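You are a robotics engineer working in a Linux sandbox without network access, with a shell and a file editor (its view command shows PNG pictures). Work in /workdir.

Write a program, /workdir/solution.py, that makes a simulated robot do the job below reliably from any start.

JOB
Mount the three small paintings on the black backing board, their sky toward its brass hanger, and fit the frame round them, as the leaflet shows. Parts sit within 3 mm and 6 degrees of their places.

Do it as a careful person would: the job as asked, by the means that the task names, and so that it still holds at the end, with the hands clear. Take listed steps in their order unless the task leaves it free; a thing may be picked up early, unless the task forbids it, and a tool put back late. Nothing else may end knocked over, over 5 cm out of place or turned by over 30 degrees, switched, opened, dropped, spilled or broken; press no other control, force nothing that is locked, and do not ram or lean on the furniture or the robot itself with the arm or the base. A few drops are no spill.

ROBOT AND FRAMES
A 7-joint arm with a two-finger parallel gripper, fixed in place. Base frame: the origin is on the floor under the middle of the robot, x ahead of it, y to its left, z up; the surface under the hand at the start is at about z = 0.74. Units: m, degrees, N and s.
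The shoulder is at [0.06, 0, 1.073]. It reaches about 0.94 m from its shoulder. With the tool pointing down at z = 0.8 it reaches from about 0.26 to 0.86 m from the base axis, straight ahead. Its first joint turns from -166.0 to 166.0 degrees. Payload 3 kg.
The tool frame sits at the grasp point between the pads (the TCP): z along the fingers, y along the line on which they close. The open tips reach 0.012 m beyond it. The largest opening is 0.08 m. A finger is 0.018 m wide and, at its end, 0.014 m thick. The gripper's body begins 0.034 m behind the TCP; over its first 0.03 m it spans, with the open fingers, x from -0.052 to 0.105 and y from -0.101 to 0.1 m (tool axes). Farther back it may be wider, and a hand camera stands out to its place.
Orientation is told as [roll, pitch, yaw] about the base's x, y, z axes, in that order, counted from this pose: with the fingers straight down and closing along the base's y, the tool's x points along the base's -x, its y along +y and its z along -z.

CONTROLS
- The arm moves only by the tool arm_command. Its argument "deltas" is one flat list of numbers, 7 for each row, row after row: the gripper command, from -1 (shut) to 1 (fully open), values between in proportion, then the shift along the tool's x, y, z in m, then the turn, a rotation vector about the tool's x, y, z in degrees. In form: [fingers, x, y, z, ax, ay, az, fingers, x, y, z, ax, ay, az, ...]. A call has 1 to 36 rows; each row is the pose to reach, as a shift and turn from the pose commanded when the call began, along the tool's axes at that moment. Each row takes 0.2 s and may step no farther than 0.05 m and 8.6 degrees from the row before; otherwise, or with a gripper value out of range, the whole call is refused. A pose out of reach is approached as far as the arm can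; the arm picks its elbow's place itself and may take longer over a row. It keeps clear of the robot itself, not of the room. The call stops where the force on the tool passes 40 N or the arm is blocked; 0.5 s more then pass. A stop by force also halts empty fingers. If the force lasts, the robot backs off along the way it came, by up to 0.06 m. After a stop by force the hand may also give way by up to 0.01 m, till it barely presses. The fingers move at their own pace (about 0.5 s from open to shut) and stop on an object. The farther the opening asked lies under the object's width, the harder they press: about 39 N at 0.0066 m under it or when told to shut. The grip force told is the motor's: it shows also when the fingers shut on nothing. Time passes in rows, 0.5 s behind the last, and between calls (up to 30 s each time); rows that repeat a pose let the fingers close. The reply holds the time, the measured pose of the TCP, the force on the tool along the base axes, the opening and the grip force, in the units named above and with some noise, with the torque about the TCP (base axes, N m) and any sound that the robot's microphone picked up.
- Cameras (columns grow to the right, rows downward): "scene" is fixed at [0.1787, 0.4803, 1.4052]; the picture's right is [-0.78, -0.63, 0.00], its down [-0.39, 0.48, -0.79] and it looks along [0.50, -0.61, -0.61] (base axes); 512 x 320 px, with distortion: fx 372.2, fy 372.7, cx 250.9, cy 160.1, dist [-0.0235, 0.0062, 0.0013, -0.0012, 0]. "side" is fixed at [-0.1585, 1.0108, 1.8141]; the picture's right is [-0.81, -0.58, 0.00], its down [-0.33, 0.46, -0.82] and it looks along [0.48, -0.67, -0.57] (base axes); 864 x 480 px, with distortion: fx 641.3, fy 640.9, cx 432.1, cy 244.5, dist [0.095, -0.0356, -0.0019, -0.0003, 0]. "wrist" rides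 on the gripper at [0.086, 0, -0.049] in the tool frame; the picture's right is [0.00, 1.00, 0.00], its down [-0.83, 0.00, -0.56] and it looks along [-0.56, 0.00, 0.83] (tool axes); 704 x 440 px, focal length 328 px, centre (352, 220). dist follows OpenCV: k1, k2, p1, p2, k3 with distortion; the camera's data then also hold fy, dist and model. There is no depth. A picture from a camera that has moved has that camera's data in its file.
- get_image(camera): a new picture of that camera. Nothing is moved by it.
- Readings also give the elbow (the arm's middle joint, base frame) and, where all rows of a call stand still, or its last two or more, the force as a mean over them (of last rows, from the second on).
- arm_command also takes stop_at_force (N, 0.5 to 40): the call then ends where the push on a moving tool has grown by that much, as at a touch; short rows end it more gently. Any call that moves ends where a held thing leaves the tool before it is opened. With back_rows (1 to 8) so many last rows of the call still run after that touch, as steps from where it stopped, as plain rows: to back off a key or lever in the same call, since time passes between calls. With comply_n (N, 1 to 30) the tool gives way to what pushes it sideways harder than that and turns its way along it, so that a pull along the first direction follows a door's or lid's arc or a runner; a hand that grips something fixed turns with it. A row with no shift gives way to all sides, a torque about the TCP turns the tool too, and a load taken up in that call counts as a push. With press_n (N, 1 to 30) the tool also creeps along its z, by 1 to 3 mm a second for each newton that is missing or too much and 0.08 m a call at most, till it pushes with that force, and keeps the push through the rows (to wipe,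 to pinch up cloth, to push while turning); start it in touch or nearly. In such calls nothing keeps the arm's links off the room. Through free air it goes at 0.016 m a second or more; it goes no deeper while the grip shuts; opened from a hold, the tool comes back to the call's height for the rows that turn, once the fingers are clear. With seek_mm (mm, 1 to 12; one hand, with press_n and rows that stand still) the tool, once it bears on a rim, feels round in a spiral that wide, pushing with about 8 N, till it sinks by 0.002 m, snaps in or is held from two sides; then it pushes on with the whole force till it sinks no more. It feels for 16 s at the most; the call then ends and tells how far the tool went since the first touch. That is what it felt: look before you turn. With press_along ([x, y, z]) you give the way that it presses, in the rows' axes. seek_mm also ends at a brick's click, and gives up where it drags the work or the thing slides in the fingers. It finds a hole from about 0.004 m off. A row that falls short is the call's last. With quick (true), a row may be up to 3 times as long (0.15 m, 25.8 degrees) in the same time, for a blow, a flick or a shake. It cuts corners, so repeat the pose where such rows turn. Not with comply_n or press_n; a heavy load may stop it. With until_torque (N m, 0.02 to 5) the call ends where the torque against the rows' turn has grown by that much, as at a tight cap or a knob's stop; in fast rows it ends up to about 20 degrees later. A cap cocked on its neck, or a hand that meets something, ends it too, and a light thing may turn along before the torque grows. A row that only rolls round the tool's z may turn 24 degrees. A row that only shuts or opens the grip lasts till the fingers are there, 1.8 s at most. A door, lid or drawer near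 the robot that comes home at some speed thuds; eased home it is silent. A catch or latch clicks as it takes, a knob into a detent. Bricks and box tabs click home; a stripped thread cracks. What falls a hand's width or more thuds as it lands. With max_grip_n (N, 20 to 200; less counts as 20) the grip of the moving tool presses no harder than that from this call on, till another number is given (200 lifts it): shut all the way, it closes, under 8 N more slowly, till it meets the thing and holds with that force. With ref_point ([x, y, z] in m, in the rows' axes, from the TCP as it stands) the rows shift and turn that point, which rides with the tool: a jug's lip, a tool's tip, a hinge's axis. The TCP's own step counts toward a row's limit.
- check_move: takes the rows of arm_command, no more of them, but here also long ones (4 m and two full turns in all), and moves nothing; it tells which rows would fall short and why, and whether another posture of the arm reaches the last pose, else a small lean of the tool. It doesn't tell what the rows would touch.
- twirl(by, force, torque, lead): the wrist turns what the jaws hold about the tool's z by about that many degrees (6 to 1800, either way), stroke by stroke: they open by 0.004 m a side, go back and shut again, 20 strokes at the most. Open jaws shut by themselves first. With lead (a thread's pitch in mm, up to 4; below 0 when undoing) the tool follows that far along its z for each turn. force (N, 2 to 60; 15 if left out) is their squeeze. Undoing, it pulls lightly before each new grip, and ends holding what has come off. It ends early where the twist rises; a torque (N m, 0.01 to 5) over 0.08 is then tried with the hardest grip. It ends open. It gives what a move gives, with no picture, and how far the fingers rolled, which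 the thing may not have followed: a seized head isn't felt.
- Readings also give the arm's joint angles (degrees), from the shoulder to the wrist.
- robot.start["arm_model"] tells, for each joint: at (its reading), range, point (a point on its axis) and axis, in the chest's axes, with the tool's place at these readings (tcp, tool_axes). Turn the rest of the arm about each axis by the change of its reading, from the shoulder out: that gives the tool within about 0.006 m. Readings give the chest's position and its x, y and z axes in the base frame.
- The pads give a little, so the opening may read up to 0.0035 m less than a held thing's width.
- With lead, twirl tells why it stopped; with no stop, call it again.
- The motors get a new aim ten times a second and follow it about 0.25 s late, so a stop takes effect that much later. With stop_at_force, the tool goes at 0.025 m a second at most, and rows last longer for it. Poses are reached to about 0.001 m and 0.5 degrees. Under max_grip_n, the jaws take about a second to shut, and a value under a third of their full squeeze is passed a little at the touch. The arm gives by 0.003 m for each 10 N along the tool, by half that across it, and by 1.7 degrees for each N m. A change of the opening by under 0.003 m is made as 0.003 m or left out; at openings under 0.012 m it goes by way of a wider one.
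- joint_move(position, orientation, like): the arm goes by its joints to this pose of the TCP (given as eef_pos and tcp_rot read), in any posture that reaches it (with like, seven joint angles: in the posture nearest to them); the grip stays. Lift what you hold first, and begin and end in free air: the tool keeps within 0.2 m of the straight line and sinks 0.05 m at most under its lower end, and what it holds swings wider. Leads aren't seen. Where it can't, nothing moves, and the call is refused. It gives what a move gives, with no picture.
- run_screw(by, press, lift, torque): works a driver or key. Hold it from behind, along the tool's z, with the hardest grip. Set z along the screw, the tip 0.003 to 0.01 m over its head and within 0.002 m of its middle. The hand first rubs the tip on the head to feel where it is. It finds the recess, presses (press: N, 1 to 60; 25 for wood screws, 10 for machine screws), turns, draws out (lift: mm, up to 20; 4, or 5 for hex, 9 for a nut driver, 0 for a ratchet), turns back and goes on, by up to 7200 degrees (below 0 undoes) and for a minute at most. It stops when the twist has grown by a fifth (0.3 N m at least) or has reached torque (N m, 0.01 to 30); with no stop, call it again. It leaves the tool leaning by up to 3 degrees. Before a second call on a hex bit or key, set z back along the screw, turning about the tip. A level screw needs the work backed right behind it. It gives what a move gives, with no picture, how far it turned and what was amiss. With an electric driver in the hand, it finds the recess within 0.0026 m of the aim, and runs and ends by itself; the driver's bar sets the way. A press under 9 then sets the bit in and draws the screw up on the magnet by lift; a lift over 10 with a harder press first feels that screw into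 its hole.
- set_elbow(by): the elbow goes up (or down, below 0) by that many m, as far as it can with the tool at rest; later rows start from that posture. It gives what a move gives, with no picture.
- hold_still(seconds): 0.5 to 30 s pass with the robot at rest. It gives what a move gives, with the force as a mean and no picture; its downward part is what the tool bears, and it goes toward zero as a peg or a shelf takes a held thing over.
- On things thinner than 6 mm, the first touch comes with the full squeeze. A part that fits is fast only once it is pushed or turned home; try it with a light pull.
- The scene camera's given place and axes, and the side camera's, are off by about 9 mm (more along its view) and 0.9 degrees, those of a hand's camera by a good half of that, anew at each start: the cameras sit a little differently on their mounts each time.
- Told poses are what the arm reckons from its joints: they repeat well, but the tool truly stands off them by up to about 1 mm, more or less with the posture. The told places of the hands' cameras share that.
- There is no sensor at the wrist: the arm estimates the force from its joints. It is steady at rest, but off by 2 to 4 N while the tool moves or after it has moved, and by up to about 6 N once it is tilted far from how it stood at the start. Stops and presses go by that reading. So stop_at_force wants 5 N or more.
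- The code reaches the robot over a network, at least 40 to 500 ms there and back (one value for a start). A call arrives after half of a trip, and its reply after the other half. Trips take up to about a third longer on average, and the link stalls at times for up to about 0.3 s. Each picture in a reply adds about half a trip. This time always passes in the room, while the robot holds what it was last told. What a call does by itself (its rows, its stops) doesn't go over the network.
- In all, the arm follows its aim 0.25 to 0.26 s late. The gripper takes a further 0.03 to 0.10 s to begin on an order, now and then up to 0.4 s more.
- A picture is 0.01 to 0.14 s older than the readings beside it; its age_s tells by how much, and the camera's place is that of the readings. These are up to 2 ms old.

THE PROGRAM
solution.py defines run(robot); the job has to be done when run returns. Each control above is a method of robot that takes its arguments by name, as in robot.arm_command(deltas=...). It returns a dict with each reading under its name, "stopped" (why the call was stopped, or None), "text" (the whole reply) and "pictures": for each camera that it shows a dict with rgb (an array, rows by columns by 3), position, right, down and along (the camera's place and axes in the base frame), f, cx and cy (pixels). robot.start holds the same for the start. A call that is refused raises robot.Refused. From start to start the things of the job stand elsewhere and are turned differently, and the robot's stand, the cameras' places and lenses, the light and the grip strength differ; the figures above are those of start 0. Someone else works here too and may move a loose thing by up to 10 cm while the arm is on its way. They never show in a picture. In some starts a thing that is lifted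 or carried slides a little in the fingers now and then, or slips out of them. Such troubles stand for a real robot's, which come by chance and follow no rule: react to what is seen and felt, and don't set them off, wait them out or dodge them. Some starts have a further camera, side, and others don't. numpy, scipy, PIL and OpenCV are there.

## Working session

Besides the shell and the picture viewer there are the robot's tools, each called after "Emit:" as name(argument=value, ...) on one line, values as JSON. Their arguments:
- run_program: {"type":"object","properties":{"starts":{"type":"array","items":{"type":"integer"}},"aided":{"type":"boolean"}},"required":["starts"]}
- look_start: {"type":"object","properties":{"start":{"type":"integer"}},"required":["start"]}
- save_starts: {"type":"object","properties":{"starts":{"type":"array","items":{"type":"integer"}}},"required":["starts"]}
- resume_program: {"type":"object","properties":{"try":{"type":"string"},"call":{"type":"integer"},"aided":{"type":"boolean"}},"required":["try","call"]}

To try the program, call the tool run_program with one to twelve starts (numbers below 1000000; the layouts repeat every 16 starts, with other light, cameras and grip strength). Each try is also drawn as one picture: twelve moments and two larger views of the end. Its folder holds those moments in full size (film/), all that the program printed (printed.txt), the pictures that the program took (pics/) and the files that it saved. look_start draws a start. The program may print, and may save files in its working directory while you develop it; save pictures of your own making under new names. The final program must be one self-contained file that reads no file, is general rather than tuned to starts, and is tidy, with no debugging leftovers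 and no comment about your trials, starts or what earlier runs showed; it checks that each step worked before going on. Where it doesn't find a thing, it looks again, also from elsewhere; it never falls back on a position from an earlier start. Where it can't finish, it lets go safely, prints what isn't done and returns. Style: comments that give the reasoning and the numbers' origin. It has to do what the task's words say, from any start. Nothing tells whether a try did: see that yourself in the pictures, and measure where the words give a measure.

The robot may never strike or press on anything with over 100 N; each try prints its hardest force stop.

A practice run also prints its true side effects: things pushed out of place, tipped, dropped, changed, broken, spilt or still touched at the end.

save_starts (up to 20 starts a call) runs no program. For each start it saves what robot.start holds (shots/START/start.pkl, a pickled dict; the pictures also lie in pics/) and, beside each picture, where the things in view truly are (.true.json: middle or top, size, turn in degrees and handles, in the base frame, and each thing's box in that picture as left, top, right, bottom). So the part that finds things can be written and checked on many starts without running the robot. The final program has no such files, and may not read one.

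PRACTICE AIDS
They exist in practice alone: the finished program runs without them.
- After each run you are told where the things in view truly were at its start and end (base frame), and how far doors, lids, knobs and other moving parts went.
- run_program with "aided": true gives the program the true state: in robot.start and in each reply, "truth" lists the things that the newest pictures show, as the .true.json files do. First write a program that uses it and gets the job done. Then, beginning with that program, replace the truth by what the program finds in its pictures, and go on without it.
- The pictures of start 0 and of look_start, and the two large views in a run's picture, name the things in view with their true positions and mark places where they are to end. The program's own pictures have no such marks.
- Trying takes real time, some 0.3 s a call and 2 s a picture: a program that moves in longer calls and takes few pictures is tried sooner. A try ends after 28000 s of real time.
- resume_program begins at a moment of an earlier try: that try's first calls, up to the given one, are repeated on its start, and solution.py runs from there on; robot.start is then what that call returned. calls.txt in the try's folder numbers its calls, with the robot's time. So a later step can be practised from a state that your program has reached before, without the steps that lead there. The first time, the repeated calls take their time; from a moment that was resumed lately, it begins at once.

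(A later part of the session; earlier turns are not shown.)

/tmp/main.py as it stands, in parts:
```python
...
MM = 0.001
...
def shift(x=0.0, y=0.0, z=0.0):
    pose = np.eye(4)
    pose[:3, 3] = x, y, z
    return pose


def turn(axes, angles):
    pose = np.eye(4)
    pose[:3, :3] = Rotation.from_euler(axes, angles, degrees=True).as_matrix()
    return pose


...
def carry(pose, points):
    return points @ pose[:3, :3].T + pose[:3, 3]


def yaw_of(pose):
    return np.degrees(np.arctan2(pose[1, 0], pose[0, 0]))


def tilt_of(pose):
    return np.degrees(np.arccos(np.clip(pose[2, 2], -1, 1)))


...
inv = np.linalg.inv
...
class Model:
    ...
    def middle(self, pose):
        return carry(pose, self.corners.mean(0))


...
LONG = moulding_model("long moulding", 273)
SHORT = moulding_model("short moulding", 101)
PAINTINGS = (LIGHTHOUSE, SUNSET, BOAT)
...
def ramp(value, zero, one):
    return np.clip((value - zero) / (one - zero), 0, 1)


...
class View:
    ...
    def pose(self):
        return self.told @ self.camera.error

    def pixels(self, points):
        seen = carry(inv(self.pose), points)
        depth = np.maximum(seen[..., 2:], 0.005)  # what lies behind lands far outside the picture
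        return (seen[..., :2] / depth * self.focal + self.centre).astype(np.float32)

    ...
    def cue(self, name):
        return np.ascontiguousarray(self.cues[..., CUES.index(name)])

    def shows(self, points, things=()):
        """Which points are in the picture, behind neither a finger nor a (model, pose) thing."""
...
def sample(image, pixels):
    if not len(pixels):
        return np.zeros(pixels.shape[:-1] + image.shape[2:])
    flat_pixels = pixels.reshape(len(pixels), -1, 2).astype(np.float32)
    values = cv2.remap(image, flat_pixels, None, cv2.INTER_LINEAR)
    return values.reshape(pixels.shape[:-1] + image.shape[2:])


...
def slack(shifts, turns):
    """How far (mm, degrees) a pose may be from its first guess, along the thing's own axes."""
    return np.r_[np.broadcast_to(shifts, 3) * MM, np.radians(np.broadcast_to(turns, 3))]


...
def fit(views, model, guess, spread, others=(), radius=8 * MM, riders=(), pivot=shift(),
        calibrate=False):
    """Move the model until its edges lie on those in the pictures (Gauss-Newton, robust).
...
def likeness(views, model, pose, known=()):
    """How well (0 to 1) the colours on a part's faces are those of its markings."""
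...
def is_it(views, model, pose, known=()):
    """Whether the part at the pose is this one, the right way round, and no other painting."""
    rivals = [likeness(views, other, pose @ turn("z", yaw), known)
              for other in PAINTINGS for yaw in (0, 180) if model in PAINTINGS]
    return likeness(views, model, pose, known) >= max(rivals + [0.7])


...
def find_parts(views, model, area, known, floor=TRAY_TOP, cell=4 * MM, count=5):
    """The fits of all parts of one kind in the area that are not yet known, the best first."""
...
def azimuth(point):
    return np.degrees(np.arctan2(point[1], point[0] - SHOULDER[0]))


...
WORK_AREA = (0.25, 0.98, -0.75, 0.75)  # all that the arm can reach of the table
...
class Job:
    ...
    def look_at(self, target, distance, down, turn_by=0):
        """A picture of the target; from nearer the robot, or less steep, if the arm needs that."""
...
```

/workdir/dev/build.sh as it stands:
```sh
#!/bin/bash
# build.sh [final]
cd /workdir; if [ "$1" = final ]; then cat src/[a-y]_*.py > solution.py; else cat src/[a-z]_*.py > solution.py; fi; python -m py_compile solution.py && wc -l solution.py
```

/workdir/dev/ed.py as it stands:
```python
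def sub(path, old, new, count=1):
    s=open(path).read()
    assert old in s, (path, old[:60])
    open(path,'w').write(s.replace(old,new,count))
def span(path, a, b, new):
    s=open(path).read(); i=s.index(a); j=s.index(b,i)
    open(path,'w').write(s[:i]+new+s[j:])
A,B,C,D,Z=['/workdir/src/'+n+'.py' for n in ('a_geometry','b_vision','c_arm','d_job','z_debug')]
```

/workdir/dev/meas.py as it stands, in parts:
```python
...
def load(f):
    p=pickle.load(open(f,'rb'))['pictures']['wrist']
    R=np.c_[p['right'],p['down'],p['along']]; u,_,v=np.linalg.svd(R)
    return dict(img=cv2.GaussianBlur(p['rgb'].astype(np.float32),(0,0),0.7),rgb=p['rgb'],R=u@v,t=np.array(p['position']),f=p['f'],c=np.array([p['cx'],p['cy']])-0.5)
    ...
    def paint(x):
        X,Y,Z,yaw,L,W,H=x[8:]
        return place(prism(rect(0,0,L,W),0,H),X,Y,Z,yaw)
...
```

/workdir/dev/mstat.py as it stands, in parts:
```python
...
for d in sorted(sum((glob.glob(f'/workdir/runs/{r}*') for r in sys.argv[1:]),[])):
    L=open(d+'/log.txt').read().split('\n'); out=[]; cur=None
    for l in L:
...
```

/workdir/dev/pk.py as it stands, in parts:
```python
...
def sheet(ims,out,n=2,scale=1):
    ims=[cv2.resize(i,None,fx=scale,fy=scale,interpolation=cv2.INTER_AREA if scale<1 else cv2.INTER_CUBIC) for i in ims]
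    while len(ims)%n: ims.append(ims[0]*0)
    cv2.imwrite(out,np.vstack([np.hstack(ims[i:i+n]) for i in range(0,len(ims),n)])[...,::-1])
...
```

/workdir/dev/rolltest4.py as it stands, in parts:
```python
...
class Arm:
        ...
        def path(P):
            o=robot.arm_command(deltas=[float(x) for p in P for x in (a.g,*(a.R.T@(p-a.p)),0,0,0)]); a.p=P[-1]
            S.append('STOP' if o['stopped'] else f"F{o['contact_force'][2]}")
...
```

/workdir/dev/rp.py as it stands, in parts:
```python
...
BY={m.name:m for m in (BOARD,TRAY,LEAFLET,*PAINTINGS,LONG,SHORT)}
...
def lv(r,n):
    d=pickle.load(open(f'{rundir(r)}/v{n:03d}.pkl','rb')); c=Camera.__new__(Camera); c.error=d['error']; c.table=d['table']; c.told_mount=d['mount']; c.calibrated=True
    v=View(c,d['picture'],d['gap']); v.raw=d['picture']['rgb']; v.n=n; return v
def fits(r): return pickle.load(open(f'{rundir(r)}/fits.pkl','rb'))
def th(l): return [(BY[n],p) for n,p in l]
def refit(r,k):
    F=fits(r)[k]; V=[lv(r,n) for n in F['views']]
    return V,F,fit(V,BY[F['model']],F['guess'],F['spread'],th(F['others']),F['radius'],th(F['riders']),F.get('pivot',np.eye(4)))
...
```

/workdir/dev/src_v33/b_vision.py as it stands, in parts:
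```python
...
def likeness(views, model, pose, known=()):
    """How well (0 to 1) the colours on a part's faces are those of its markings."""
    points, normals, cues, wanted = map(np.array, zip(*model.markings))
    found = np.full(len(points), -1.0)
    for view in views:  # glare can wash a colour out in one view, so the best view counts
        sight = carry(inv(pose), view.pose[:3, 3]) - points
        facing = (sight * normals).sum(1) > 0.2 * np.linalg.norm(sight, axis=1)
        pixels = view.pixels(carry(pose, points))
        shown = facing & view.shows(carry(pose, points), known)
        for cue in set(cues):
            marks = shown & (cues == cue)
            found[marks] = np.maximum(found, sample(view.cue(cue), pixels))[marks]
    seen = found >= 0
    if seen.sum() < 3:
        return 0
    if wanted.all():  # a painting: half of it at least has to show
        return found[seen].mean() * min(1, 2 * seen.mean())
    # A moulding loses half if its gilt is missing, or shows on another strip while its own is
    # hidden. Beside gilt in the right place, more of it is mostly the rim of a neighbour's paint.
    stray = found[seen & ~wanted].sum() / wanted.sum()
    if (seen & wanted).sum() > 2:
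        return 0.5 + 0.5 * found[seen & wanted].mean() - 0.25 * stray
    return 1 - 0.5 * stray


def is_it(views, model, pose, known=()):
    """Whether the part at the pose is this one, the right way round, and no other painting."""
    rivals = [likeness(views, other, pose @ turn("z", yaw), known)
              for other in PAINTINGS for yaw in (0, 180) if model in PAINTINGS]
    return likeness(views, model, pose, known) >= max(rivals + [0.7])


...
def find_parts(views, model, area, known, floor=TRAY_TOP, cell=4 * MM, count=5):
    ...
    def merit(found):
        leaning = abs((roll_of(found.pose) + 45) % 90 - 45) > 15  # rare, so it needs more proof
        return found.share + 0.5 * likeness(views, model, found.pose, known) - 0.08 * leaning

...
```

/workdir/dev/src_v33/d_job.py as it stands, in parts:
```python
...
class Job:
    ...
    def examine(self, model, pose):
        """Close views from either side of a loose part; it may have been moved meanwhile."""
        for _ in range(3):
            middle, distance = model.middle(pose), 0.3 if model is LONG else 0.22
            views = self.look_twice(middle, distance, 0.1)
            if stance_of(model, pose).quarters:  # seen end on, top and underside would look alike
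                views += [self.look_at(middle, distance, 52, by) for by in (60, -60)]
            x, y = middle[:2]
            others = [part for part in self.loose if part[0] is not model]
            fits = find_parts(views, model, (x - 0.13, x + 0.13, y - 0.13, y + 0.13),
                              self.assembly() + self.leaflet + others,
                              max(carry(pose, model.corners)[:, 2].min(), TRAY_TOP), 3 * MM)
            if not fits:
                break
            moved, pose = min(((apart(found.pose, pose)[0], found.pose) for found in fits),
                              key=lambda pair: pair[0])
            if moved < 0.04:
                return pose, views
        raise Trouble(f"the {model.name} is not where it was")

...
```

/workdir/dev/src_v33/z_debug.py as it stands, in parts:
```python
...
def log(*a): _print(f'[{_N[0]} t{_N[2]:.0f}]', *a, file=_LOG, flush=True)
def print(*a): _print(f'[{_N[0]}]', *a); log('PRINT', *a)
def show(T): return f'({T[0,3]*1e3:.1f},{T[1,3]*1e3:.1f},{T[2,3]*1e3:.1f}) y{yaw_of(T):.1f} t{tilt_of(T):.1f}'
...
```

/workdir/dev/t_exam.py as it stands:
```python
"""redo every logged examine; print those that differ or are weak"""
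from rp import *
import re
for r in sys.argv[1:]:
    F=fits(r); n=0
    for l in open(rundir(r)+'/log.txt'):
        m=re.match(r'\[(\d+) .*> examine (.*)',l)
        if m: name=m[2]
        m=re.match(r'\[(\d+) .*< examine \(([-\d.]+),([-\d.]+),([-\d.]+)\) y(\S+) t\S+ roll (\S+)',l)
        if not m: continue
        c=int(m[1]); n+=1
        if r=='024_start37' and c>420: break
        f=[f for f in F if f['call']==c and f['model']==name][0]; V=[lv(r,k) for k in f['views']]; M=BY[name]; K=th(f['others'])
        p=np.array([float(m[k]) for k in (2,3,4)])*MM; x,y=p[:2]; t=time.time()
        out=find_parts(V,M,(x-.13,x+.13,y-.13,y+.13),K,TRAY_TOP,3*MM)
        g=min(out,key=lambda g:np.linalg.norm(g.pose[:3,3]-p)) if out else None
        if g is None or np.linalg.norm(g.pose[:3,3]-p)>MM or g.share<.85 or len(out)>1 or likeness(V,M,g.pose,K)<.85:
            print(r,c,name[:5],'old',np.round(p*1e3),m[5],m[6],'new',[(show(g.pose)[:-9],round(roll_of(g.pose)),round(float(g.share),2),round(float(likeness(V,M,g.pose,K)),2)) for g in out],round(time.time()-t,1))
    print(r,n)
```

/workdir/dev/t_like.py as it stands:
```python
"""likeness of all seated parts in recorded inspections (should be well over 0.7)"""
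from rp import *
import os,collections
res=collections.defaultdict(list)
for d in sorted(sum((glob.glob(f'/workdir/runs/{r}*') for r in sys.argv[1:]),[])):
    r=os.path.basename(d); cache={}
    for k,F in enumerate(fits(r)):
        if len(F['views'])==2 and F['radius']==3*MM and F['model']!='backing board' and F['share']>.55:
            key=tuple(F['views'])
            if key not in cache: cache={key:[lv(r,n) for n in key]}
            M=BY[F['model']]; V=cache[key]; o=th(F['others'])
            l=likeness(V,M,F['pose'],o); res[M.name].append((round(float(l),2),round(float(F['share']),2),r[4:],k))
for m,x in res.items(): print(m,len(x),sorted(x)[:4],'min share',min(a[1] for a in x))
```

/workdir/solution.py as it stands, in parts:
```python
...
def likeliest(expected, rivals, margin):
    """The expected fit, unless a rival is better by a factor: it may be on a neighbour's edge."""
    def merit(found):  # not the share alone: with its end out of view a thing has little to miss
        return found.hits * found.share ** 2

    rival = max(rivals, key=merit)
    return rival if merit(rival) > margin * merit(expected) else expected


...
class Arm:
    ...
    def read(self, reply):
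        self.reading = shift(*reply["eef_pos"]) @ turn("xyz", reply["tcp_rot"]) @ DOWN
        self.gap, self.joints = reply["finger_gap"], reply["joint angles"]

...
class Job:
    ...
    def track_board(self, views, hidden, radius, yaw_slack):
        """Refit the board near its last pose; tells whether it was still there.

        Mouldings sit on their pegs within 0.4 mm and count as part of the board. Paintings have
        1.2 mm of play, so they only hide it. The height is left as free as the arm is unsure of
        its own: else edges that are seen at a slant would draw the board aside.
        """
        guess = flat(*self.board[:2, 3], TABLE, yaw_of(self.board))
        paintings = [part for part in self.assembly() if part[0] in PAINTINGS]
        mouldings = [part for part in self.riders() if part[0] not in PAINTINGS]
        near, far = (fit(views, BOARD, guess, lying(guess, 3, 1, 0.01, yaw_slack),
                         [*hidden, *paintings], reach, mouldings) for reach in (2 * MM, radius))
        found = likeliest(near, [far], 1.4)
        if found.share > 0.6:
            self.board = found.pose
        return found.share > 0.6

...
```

View /tmp/a.png

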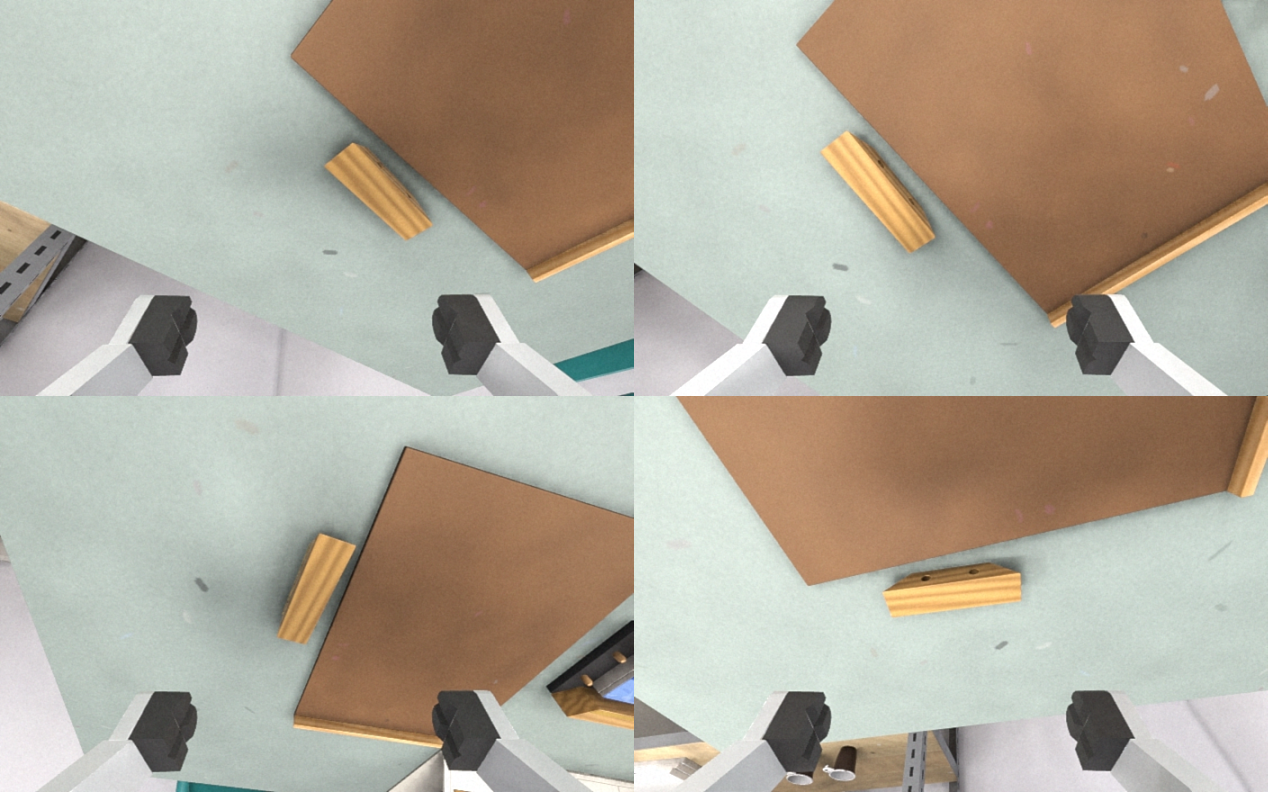

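```bash
cd /workdir && export PYTHONPATH=$PYTHONPATH:dev && cat > /tmp/m.py <<'E'
from rp import *
import re,os
rows=[]
for d in sorted(glob.glob('/workdir/runs/02[3-9]*')+glob.glob('/workdir/runs/03*')):
    r=os.path.basename(d)
    if not os.path.exists(d+'/fits.pkl') or not os.path.exists(d+'/log.txt'): continue
    F=None
    for l in open(d+'/log.txt'):
        m=re.match(r'\[(\d+) .*< examine \(([-\d.]+),([-\d.]+),([-\d.]+)\) y(\S+) t\S+ roll (\S+)',l)
        if not m or not 60<abs(float(m[6]))<120: continue
        F=F or fits(r); c=int(m[1]); p=np.array([float(m[k]) for k in (2,3,4)])*MM
        fs=[f for f in F if f['call']==c and np.linalg.norm(f['pose'][:3,3]-p)<.3*MM]
        if not fs: continue
        f=fs[-1]; M=BY[f['model']]; P,N,cues,want=map(np.array,zip(*M.markings))
        for n in f['views']:
            v=lv(r,n); s=carry(inv(f['pose']),v.pose[:3,3])-P[want]; fac=(s[:,2]/np.linalg.norm(s,axis=1)).mean()
            if fac>.12: rows.append((round(float(fac),2),round(float(sample(v.cue('gilt'),v.pixels(carry(f['pose'],P[want]))).mean()),2),r[2:].replace('start',''),n))
rows.sort(); print(' '.join(f'{a}:{b}' for a,b,*_ in rows)); print([x for x in rows if x[0]>.3 and x[1]<.6])
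E
python /tmp/m.py
```

```text
0.14:0.0 0.14:0.03 0.14:0.05 0.15:0.02 0.15:0.09 0.16:0.01 0.18:0.23 0.18:0.28 0.19:0.04 0.19:0.06 0.23:0.84 0.25:0.81 0.33:0.95 0.38:1.0 0.4:0.88 0.4:0.88 0.43:1.0 0.44:1.0 0.44:1.0 0.44:1.0 0.44:1.0 0.44:1.0 0.51:0.92 0.51:0.92 0.51:1.0 0.51:1.0 0.52:1.0 0.52:1.0 0.52:1.0 0.53:1.0
[]
```

```bash
cd /workdir && export PYTHONPATH=$PYTHONPATH:dev && python - <<'E'
from ed import *
sub(B,'''        facing = (sight * normals).sum(1) > 0.2 * np.linalg.norm(sight, axis=1)
''','''        # On a face that is more foreshortened than this, the gilt strip is under 3 pixels wide.
        facing = (sight * normals).sum(1) > 0.3 * np.linalg.norm(sight, axis=1)
''')
sub(D,'''                views += [self.look_at(middle, distance, 52, by) for by in (60, -60)]
''','''                square_on = (yaw_of(pose) - azimuth(middle)) % 180 - 90
                views.append(self.look_at(middle, distance, 52, square_on))
''')
E
python dev/t_like.py 030 031 032 033 | cut -c1-130; cat > /tmp/m.py <<'E'
from rp import *
for r,k in (('033_start4047',482),):
    V,F,f=refit(r,k); print(likeness(V,SHORT,f.pose,th(F['others']))); V,F,f=refit(r,k-1); print(likeness(V,SHORT,f.pose,th(F['others'])))
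E
python /tmp/m.py; (python dev/t_exam.py $(cd runs; ls -d 030* 032*) > /tmp/f1.txt &  python dev/t_exam.py $(cd runs; ls -d 031* 025* 033*) > /tmp/f2.txt; wait); for i in 1 2; do diff <(grep old /tmp/e$i.txt | sed 's/, [0-9.]*)\] [0-9.]*$//') <(grep old /tmp/f$i.txt | sed 's/, [0-9.]*)\] [0-9.]*$//') | cut -c1-200; done
```

```text
lighthouse painting 341 [(1.0, 0.78, 'start77', 633), (1.0, 0.79, 'start77', 816), (1.0, 0.8, 'start77', 492), (1.0, 0.82, 'start4
sunset painting 293 [(0.96, 0.92, 'start4047', 358), (0.97, 0.78, 'start4013', 488), (0.97, 0.8, 'start4013', 452), (0.97, 0.87, '
sailing boat painting 241 [(0.86, 0.94, 'start4047', 243), (0.92, 0.96, 'start65', 132), (0.93, 0.98, 'start65', 116), (0.94, 0.9,
long moulding 339 [(0.89, 0.93, 'start2015', 227), (0.93, 0.89, 'start3022', 539), (0.94, 0.88, 'start3022', 476), (0.95, 0.88, 's
short moulding 141 [(0.84, 0.89, 'start4007', 1071), (0.85, 0.84, 'start4007', 1237), (0.85, 0.87, 'start4007', 1079), (0.88, 0.83
0.6707552389966117
0.31916086644762093
12a13
> 032_start4005 303 short old [ 682. -442.  755.] 159.3 -88 new [('(681.8,-441.9,755.6) yaw 159.3 ', -89, 0.85
4c4
< 025_start50 291 short old [872. -88. 803.] 94.0 -150 new [] 4.0
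---
> 025_start50 291 short old [872. -88. 803.] 94.0 -150 new [] 3.2
23a24,33
> 033_start4013 133 long  old [632. -43. 745.] 0.2 2 new [('(632.4,-43.3,744.9) yaw 0.2', 2, 0.82
> 033_start4014 143 long  old [ 610. -430.  746.] 0.8 1 new [('(610.0,-429.6,746.4) yaw 0.8', 1, 0.85
> 033_start4021 108 long  old [717.  28. 747.] -1.7 0 new [('(716.6,28.3,746.8) yaw -1.7', 0, 0.85
> 033_start4021 138 long  old [ 734. -396.  747.] 0.2 -0 new [('(734.5,-395.5,746.8) yaw 0.2', 0, 0.83
> 033_start4021 218 short old [ 790. -506.  746.] 0.3 0 new [('(789.7,-506.0,746.1) yaw 0.3', 0, 0.8
> 033_start4021 244 short old [ 488. -510.  740.] -30.0 0 new [('(488.5,-509.8,739.9) yaw -30.0', 0, 0.82
> 033_start4031 176 long  old [622. 113. 756.] 2.7 90 new [('(621.6,113.3,756.2) yaw 2.7 ', 90, 0.84
> 033_start4031 197 long  old [596. 179. 756.] 5.2 91 new [('(596.0,179.2,756.4) yaw 5.2 ', 91, 0.81
> 033_start4031 209 long  old [596. 179. 756.] 5.2 91 new [('(596.1,179.2,756.3) yaw 5.2 ', 91, 0.8
> 033_start4047 146 long  old [ 622. -292.  747.] 1.9 -0 new [('(621.5,-292.2,746.8) yaw 1.9', 0, 0.85
```

```bash
cd /workdir && export PYTHONPATH=$PYTHONPATH:dev && cat > dev/marks.py <<'E'
"""marks.py RUN fit [RUN fit..]: gilt marks and cue"""
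from rp import *
def marks(v,M,pose,known,sc=4,half=(90,55)):
    im=cv2.resize(v.raw,None,fx=sc,fy=sc,interpolation=cv2.INTER_CUBIC)
    P,N,cues,want=map(np.array,zip(*M.markings)); sight=carry(inv(pose),v.pose[:3,3])-P
    fac=(sight*N).sum(1)>0.3*np.linalg.norm(sight,axis=1); px=v.pixels(carry(pose,P)); sh=fac&v.shows(carry(pose,P),known)
    g=sample(v.cue('gilt'),px)
    rgb=cv2.GaussianBlur(v.raw.astype(np.float32)/v.camera.table,(0,0),.7); c=np.log(sample(rgb,px)+.01); u=c[:,0]-c[:,1]; w=c[:,1]-c[:,2]
    for i in range(8):
        s=sh[i::8]
        if s.any(): print(v.n,'strip',np.round(P[i,1:]*1e3),'want' if want[i] else '','gilt',round(float(g[i::8][s].mean()),2),'u',np.round(np.median(u[i::8][s]),2),'v',np.round(np.median(w[i::8][s]),2),'hue',np.round(np.median((w/np.maximum(u,.05))[i::8][s]),2))
    for a,s,w,k in zip(px,sh,want,g):
        if s: cv2.circle(im,tuple(int(x) for x in (a+.5)*sc),4,(255,0,0) if k>.5 else (0,0,255),-1 if w else 1)
    c=(v.pixels(M.middle(pose)[None])[0]*sc).astype(int); im=np.pad(im,((600,600),(600,600),(0,0))); c+=600
    return im[c[1]-half[1]*sc:c[1]+half[1]*sc,c[0]-half[0]*sc:c[0]+half[0]*sc]
if __name__=='__main__':
    ims=[]
    for r,k in zip(sys.argv[1::2],sys.argv[2::2]):
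        V,F,f=refit(r,int(k)); ims+=[marks(v,BY[F['model']],f.pose,th(F['others']),3,(100,80)) for v in V]
    sheet(ims,'/tmp/a.png',2,1)
E
python dev/marks.py 033_start4047 482
```

```text
200 strip [-10.   5.]  gilt 0.0 u 0.3 v 0.44 hue 1.48
200 strip [-10.  21.]  gilt 0.0 u 0.32 v 0.44 hue 1.41
202 strip [-6.  0.]  gilt 0.0 u 0.3 v 0.38 hue 1.27
202 strip [6. 0.]  gilt 0.0 u 0.23 v 0.25 hue 1.07
202 strip [-10.   5.]  gilt 0.45 u 0.23 v 0.4 hue 1.8
202 strip [-10.  21.]  gilt 0.0 u 0.31 v 0.43 hue 1.42
204 strip [-10.   5.]  gilt 0.0 u 0.3 v 0.43 hue 1.45
204 strip [-10.  21.]  gilt 0.0 u 0.32 v 0.44 hue 1.36
206 strip [-6.  0.]  gilt 0.0 u 0.32 v 0.44 hue 1.36
206 strip [6. 0.]  gilt 0.0 u 0.29 v 0.37 hue 1.25
206 strip [-10.   5.]  gilt 0.66 u 0.2 v 0.42 hue 2.05
206 strip [-10.  21.]  gilt 0.0 u 0.31 v 0.44 hue 1.45
```

View /tmp/a.png

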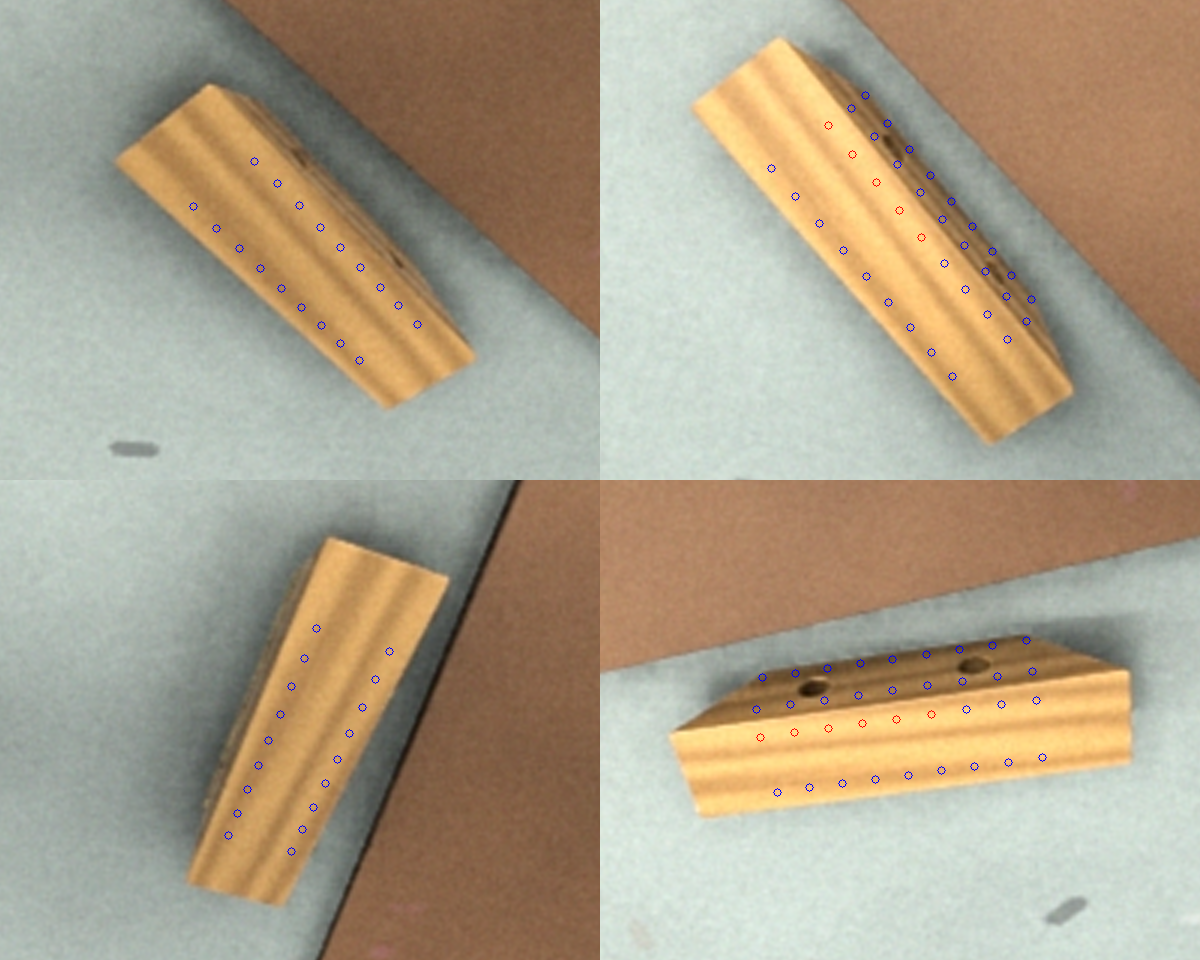

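```bash
cd /workdir && export PYTHONPATH=$PYTHONPATH:dev && cat > /tmp/m.py <<'E'
from rp import *
import re,os
rows=[]
for d in sorted(glob.glob('/workdir/runs/025*')+glob.glob('/workdir/runs/03*')):
    r=os.path.basename(d); F=None
    for l in open(d+'/log.txt'):
        m=re.match(r'\[(\d+) .*< examine \(([-\d.]+),([-\d.]+),([-\d.]+)\) y(\S+) t\S+ roll (\S+)',l)
        if not m: continue
        F=F or fits(r); c=int(m[1]); p=np.array([float(m[k]) for k in (2,3,4)])*MM
        fs=[f for f in F if f['call']==c and np.linalg.norm(f['pose'][:3,3]-p)<.3*MM and 'mould' in f['model'] and f['share']>.75]
        if not fs: continue
        f=fs[-1]; M=BY[f['model']]; P,N,cues,want=map(np.array,zip(*M.markings))
        for n in f['views']:
            v=lv(r,n); s=carry(inv(f['pose']),v.pose[:3,3])-P; px=v.pixels(carry(f['pose'],P))
            sh=((s*N).sum(1)>.3*np.linalg.norm(s,axis=1))&v.shows(carry(f['pose'],P),th(f['others']))
            if not sh.any(): continue
            raw=sample(cv2.GaussianBlur(v.raw.astype(np.float32),(0,0),.7),px); c3=np.log(raw/v.camera.table+.01)
            rows.append(np.c_[want,raw[:,0],c3[:,0]-c3[:,1],c3[:,1]-c3[:,2],sample(v.cue('gilt'),px),N[:,2]][sh])
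R=np.concatenate(rows); np.save('/tmp/R.npy',R)
for name,sel in (('gilt',R[:,0]==1),('wood',R[:,0]==0)):
    for cl,s2 in (('clipped',R[:,1]>250),('unclipped',R[:,1]<=250)):
        x=R[sel&s2]; print(name,cl,len(x),'cue>.5:',round((x[:,4]>.5).mean(),3),'u',np.round(np.percentile(x[:,2],(1,10,50,90,99)),2),'v',np.round(np.percentile(x[:,3],(1,10,50,90,99)),2))
x=R[(R[:,0]==0)&(R[:,4]>.5)]; print('false',len(x),'clipped',(x[:,1]>250).mean(),'v',np.round(np.percentile(x[:,3],(1,10,50,90,99)),2))
E
python /tmp/m.py
```

```text
gilt clipped 515 cue>.5: 0.808 u [-0.01  0.04  0.11  0.23  0.25] v [-0.05  0.05  0.54  0.73  0.76]
gilt unclipped 4325 cue>.5: 0.984 u [0.05 0.22 0.26 0.27 0.3 ] v [0.08 0.65 0.75 0.79 0.83]
wood clipped 66 cue>.5: 0.045 u [0.19 0.22 0.26 0.28 0.29] v [0.27 0.29 0.39 0.42 0.43]
wood unclipped 8959 cue>.5: 0.001 u [0.23 0.29 0.32 0.38 0.42] v [0.25 0.38 0.44 0.54 0.62]
false 10 clipped 0.3 v [0.38 0.39 0.67 0.99 1.  ]
```

```bash
cd /workdir && python - <<'E'
import numpy as np
R=np.load('/tmp/R.npy'); ramp=lambda v,a,b:np.clip((v-a)/(b-a),0,1)
g=R[R[:,0]==1]; w=R[R[:,0]==0]
for a,b in ((0,.01),(.38,.46),(.42,.5),(.45,.55)):
    print((a,b),'gilt kept',round(((g[:,4]*ramp(g[:,3],a,b))>.5).mean(),3),'false',int(((w[:,4]*ramp(w[:,3],a,b))>.5).sum()))
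x=g[(g[:,3]<.5)&(g[:,4]>.5)]; print(len(x),'of',len(g),'clipped',(x[:,1]>250).mean().round(2))
E
```

```text
(0, 0.01) gilt kept 0.965 false 10
(0.38, 0.46) gilt kept 0.93 false 7
(0.42, 0.5) gilt kept 0.922 false 7
(0.45, 0.55) gilt kept 0.91 false 7
266 of 4840 clipped 0.47
```

```bash
cd /workdir && export PYTHONPATH=$PYTHONPATH:dev && python - <<'E'
from ed import *
span(B,'''    found = np.full(len(points), -1.0)''','''def is_it(''','''    best, total, count = np.zeros((3, len(points)))
    for view in views:
        sight = carry(inv(pose), view.pose[:3, 3]) - points
        # On a face that is more foreshortened than this, the gilt strip is under 3 pixels wide.
        facing = (sight * normals).sum(1) > 0.3 * np.linalg.norm(sight, axis=1)
        pixels = view.pixels(carry(pose, points))
        shown = facing & view.shows(carry(pose, points), known)
        found = shown * sum(sample(view.cue(cue), pixels) * (cues == cue) for cue in set(cues))
        best, total, count = np.maximum(best, found), total + found, count + shown
    # Glare can wash a colour out in one view, so for a wanted colour the best view counts. It can
    # also turn wood yellow, so for gilt in the wrong place the mean counts.
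    seen = count > 0
    if seen.sum() < 3:
        return 0
    if wanted.all():  # a painting: half of it at least has to show
        return best[seen].mean() * min(1, 2 * seen.mean())
    # A moulding loses half if its gilt is missing, or shows on another strip while its own is
    # hidden. Beside gilt in the right place, more of it is mostly the rim of a neighbour's paint.
    stray = (total / np.maximum(count, 1))[~wanted].sum() / wanted.sum()
    if (seen & wanted).sum() > 2:
        return 0.5 + 0.5 * best[seen & wanted].mean() - 0.25 * stray
    return 1 - 0.5 * stray


''')
E
cat > dev/t_margin.py <<'E'
"""for every examined moulding: merit of the pose found against the same shape turned end over end (top <-> underside)"""
from rp import *
import re,os
rows=[]
for d in sorted(sum((glob.glob(f'/workdir/runs/{r}*') for r in sys.argv[1:]),[])):
    r=os.path.basename(d); F=None
    for l in open(d+'/log.txt'):
        m=re.match(r'\[(\d+) .*< examine \(([-\d.]+),([-\d.]+),([-\d.]+)\) y(\S+) t\S+ roll (\S+)',l)
        if not m: continue
        F=F or fits(r); c=int(m[1]); p=np.array([float(m[k]) for k in (2,3,4)])*MM
        fs=[f for f in F if f['call']==c and np.linalg.norm(f['pose'][:3,3]-p)<.3*MM and 'mould' in f['model']]
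        if not fs: continue
        f=max(fs,key=lambda f:f['share']); M=BY[f['model']]; V=[lv(r,n) for n in f['views']]; K=th(f['others'])
        a,b=[fit(V,M,g,slack(10,8),K,4*MM) for g in (f['pose'],f['pose']@shift(z=26.4*MM)@turn('y',180))]
        la,lb=likeness(V,M,a.pose,K),likeness(V,M,b.pose,K)
        rows.append((round(float(a.share+.5*la-b.share-.5*lb),2),r[2:].replace('start',''),c,len(V),m[6],f'{a.share:.2f}/{la:.2f} {b.share:.2f}/{lb:.2f}'))
rows.sort(); print(len(rows))
for x in rows[:12]: print(*x)
E
python /dev/stdin <<'E'
import sys; sys.path.insert(0,'dev')
from rp import *
for k in (482,481):
    V,F,f=refit('033_start4047',k); print(likeness(V,SHORT,f.pose,th(F['others'])))
E
python dev/t_margin.py 025 030 031 032 033; python dev/t_like.py 032 033 | cut -c1-100
```

```text
0.8608965351142817
0.4283913911915281
300
0.05 2_4005 271 2 -89 0.86/0.79 0.84/0.72
0.08 0_69 269 2 -89 0.96/1.00 0.87/1.00
0.08 2_4005 303 2 -88 0.85/1.00 0.77/1.00
0.08 2_4005 311 2 -88 0.86/1.00 0.79/1.00
0.08 5_60 472 2 -91 0.80/0.96 0.93/0.55
0.09 0_69 277 2 -90 0.97/1.00 0.89/1.00
0.09 5_50 299 2 -149 0.64/1.00 0.56/1.00
0.09 5_60 480 2 -91 0.80/0.96 0.93/0.55
0.1 2_4005 140 2 4 0.82/1.00 0.97/0.50
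0.1 5_50 291 2 -150 0.67/1.00 0.57/1.00
0.1 5_60 614 2 -89 0.89/1.00 0.98/0.61
0.11 1_2008 150 2 1 0.81/1.00 0.94/0.53
lighthouse painting 160 [(1.0, 0.82, 'start4013', 451), (1.0, 0.82, 'start4013', 535), (1.0, 0.83, '
sunset painting 139 [(0.96, 0.92, 'start4047', 358), (0.97, 0.78, 'start4013', 488), (0.97, 0.8, 'st
sailing boat painting 115 [(0.86, 0.94, 'start4047', 243), (0.94, 0.9, 'start4013', 453), (0.94, 0.9
long moulding 166 [(0.95, 0.93, 'start4009', 629), (0.97, 0.89, 'start4031', 986), (0.97, 0.9, 'star
short moulding 69 [(0.85, 0.87, 'start4007', 1079), (0.85, 0.89, 'start4007', 1071), (0.86, 0.84, 's
```

```bash
cd /workdir && export PYTHONPATH=$PYTHONPATH:dev && python - <<'E'
from ed import *
sub(B,'return found.share + 0.5 * likeness(views, model, found.pose, known) - 0.08 * leaning','return found.share + 0.75 * likeness(views, model, found.pose, known) - 0.08 * leaning')
E
sed -i 's/a.share+.5\*la-b.share-.5\*lb/a.share+.75*la-b.share-.75*lb/' dev/t_margin.py
(python dev/t_exam.py $(cd runs; ls -d 030* 032*) > /tmp/g1.txt &  python dev/t_exam.py $(cd runs; ls -d 031* 025* 033*) > /tmp/g2.txt; wait); for i in 1 2; do diff <(grep old /tmp/f$i.txt | sed 's/, [0-9.]*)\] [0-9.]*$//; s/\] [0-9.]*$//') <(grep old /tmp/g$i.txt | sed 's/, [0-9.]*)\] [0-9.]*$//; s/\] [0-9.]*$//') | cut -c1-200; done; cat dev/t_survey.py
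```

```text
15c15
< 032_start4007 156 long  old [632. -45. 747.] 0.1 1 new [('(631.7,-44.9,747.4) yaw 0.1', 1, 0.8
---
> 032_start4007 156 long  old [632. -45. 747.] 0.1 1 new [('(634.9,-45.0,747.1) yaw 0.1', 1, 0.88
from lib import *
ims=[]
for s in STARTS:
    c=calcam(s); V=[view(c,f'runs/006_start{s}/{n}.pkl') for n in('survey-1','survey1')]; tp=true_parts(s); t0=time.time()
    (sc,T),=search(V,BOARD.pattern,(.35,.9,-.5,.5),TABLE); known=[(BOARD,fit(V,BOARD,T,lying(T,20,.02,.01,10)).pose)]
    for m in (*PAINTINGS,LONG,SHORT):
        F=find_parts(V,m,(.25,.95,-.75,.75),known)
        o=''
        for f in F:
            d,a,t=min((*apart(f.pose,T),t) for mm,T,t in tp if mm is m)
            o+=f' [{f.share:.2f} d{d*1e3:.1f} a{a:.0f} tilt {tilt_of(f.pose):.0f}/{t}]'
        print(s,m.name[:6],o); known+=[(m,f.pose) for f in F]
    print(round(time.time()-t0,1))
    if s in(17,23,31): ims+=[draw(v,known,1) for v in V]
sheet(ims,'/tmp/a.png',3,.9)
```

```bash
cd /workdir && export PYTHONPATH=$PYTHONPATH:dev && cat > dev/t_wide.py <<'E'
"""replay each run's first survey; print differences to the logged one"""
from rp import *
import re,os
n=0
for d in sorted(sum((glob.glob(f'/workdir/runs/{r}*') for r in sys.argv[1:]),[])):
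    r=os.path.basename(d); l=[l for l in open(d+'/log.txt') if '< survey' in l][0]
    old=[(a.strip(),np.array([float(x),float(y)]),float(yaw),float(t)) for a,x,y,yaw,t in re.findall(r'([a-z ]{6})\(([-\d.]+),([-\d.]+),[-\d.]+\) y([-\d.]+) t([\d.]+)',l)]
    f=[f for f in fits(r) if 'paint' in f['model']][0]; V=[lv(r,k) for k in f['views']]; known=th(f['others']); new=[]
    for M,cnt in zip((*PAINTINGS,LONG,SHORT),(1,1,1,2,2)):
        new+=[(M,g.pose) for g in find_parts(V,M,WORK_AREA,known+new)[:cnt]]
    bad=[o for o in old if not any(M.name[:6].strip()==o[0] and np.linalg.norm(p[:2,3]*1e3-o[1])<8 and abs(tilt_of(p)-o[3])<15 for M,p in new)]
    n+=1
    if bad or len(new)!=7 or len(old)!=7: print(r,len(old),len(new),bad,[(M.name[:5],show(p)) for M,p in new if bad and M.name[:5]==bad[0][0][:5]])
print(n,'surveys')
E
(python dev/t_wide.py 030 032 > /tmp/w1.txt & python dev/t_wide.py 031 033 > /tmp/w2.txt; wait); cut -c1-300 /tmp/w1.txt /tmp/w2.txt
```

```text
032_start4006 7 7 [('short', array([ 737.5, -455.5]), 2.7, 29.9)] [('short', '(574.9,243.8,746.5) yaw 74.4 tilt 0.6'), ('short', '(739.4,-444.3,743.7) yaw 2.3 tilt 2.6')]
24 surveys
031_start3015 6 7 [] []
20 surveys
```

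```bash
cd /workdir && export PYTHONPATH=$PYTHONPATH:dev && python - <<'E'
from ed import *
sub(B,'''    """The expected fit, unless a rival is better by a factor: it may be on a neighbour's edge."""
''','''    """The expected fit, unless a rival is `margin` times better.

    A fit that searches widely can win a few points by settling on a neighbour's edge or a shadow.
    """
''')
sub(D,'''        found = likeliest(near, [far], 1.4)
''','''        found = likeliest(near, [far], 1.4)  # it rarely moves by more than a millimetre
''')
E
dev/build.sh final; rm -rf dev/src_v34; cp -r src dev/src_v34
awk 'length>100{print "long line "FNR}' solution.py; grep -n -i 'open(\|pickle\|truth\|DEV ONLY\|start [0-9]\|trial\|earlier run\|import ' solution.py; grep -n 'print(' solution.py
python - <<'E'
import ast,re
src=open('/workdir/solution.py').read(); t=ast.parse(src)
names=[n.name for n in ast.walk(t) if isinstance(n,(ast.FunctionDef,ast.ClassDef))]+[x.id for n in t.body if isinstance(n,ast.Assign) for x in n.targets if isinstance(x,ast.Name)]
print('unused:',[n for n in set(names) if len(re.findall(r'\b'+n+r'\b',src))<2 and not n.startswith('__')])
import random; random.seed(); s=random.sample(range(10000,1000000),12); print(s,[x%16 for x in s])
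E
sed -n '/def track_board/,/return found.share/p;/def examine/,/is not where it was/p;/def measure_hold/,/self.hold = inv/p' solution.py
```

```text
1541 solution.py
10:import collections
11:import heapq
12:import itertools
14:import cv2
15:import numpy as np
16:from scipy.spatial.transform import Rotation
1527:                print(f"Setback: {trouble}.")
1537:        print(f"Could not draw the hand back: {trouble}.")
1539:        print(f"Not done: the {STEPS[step][0].name} is not in its place.")
1541:        print("Done: the paintings and the frame sit in their places.")
unused: ['run']
[803213, 627870, 636125, 870779, 239915, 994423, 48953, 390335, 234304, 409489, 390955, 153464] [13, 14, 13, 11, 11, 7, 9, 15, 0, 1, 11, 8]
    def track_board(self, views, hidden, radius, yaw_slack):
        """Refit the board near its last pose; tells whether it was still there.

        Mouldings sit on their pegs within 0.4 mm and count as part of the board. Paintings have
        1.2 mm of play, so they only hide it. The height is left as free as the arm is unsure of
        its own: else edges that are seen at a slant would draw the board aside.
        """
        guess = flat(*self.board[:2, 3], TABLE, yaw_of(self.board))
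        paintings = [part for part in self.assembly() if part[0] in PAINTINGS]
        mouldings = [part for part in self.riders() if part[0] not in PAINTINGS]
        near, far = (fit(views, BOARD, guess, lying(guess, 3, 1, 0.01, yaw_slack),
                         [*hidden, *paintings], reach, mouldings) for reach in (2 * MM, radius))
        found = likeliest(near, [far], 1.4)  # it rarely moves by more than a millimetre
        if found.share > 0.6:
            self.board = found.pose
        return found.share > 0.6
    def examine(self, model, pose):
        """Close views from either side of a loose part; it may have been moved meanwhile."""
        for _ in range(3):
            middle, distance = model.middle(pose), 0.3 if model is LONG else 0.22
            views = self.look_twice(middle, distance, 0.1)
            if stance_of(model, pose).quarters:  # seen end on, top and underside would look alike
                square_on = (yaw_of(pose) - azimuth(middle)) % 180 - 90
                views.append(self.look_at(middle, distance, 52, square_on))
            x, y = middle[:2]
            others = [part for part in self.loose if part[0] is not model]
            fits = find_parts(views, model, (x - 0.13, x + 0.13, y - 0.13, y + 0.13),
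                              self.assembly() + self.leaflet + others,
                              max(carry(pose, model.corners)[:, 2].min(), TRAY_TOP), 3 * MM)
            if not fits:
                break
            moved, pose = min(((apart(found.pose, pose)[0], found.pose) for found in fits),
                              key=lambda pair: pair[0])
            if moved < 0.04:
                return pose, views
        raise Trouble(f"the {model.name} is not where it was")
    def measure_hold(self, view):
        """See how the part sits in the fingers; it can only slide and swing between the pads."""
        model, pads = self.arm.load, shift(z=7 * MM)  # the middle of where the pads touch it
        slid = untwist(self.hold @ inv(self.grasp.hold)) * (1, 0, 1, 0, 1, 0)
        hold = twist(slid) @ self.grasp.hold

        def fit_from(guess, radius, swing=6):
            return fit([view], model, guess, slack((4, 1, 1.5), (0.4, swing, 0.4)), self.assembly(),
                       radius, pivot=inv(hold) @ pads)

        best = fit_from(view.tool @ hold, 3 * MM)
        if best.share < 0.88:
            slides = [shift(x * MM, 0, z * MM) @ turn("y", swing) @ hold
                      for x in (0, -4, 4, -10, 10, -17, 17) for z in (0, 4)
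                      for swing in (0, -5, 5, -11, 11, -18, 18)]
            best = likeliest(best, [fit_from(view.tool @ slide, 5 * MM) for slide in slides], 1.2)
        best = fit_from(best.pose, 2 * MM)
        if model is SHORT:  # it shows few edges beside the fingers, and the mitres lie close by
            best = likeliest(fit_from(view.tool @ hold, 1.5 * MM, 0.2), [best], 1.3)
        if best.share < 0.55:
            raise Trouble(f"the {model.name} can't be made out in the fingers")
        self.hold = inv(view.tool) @ best.pose
```

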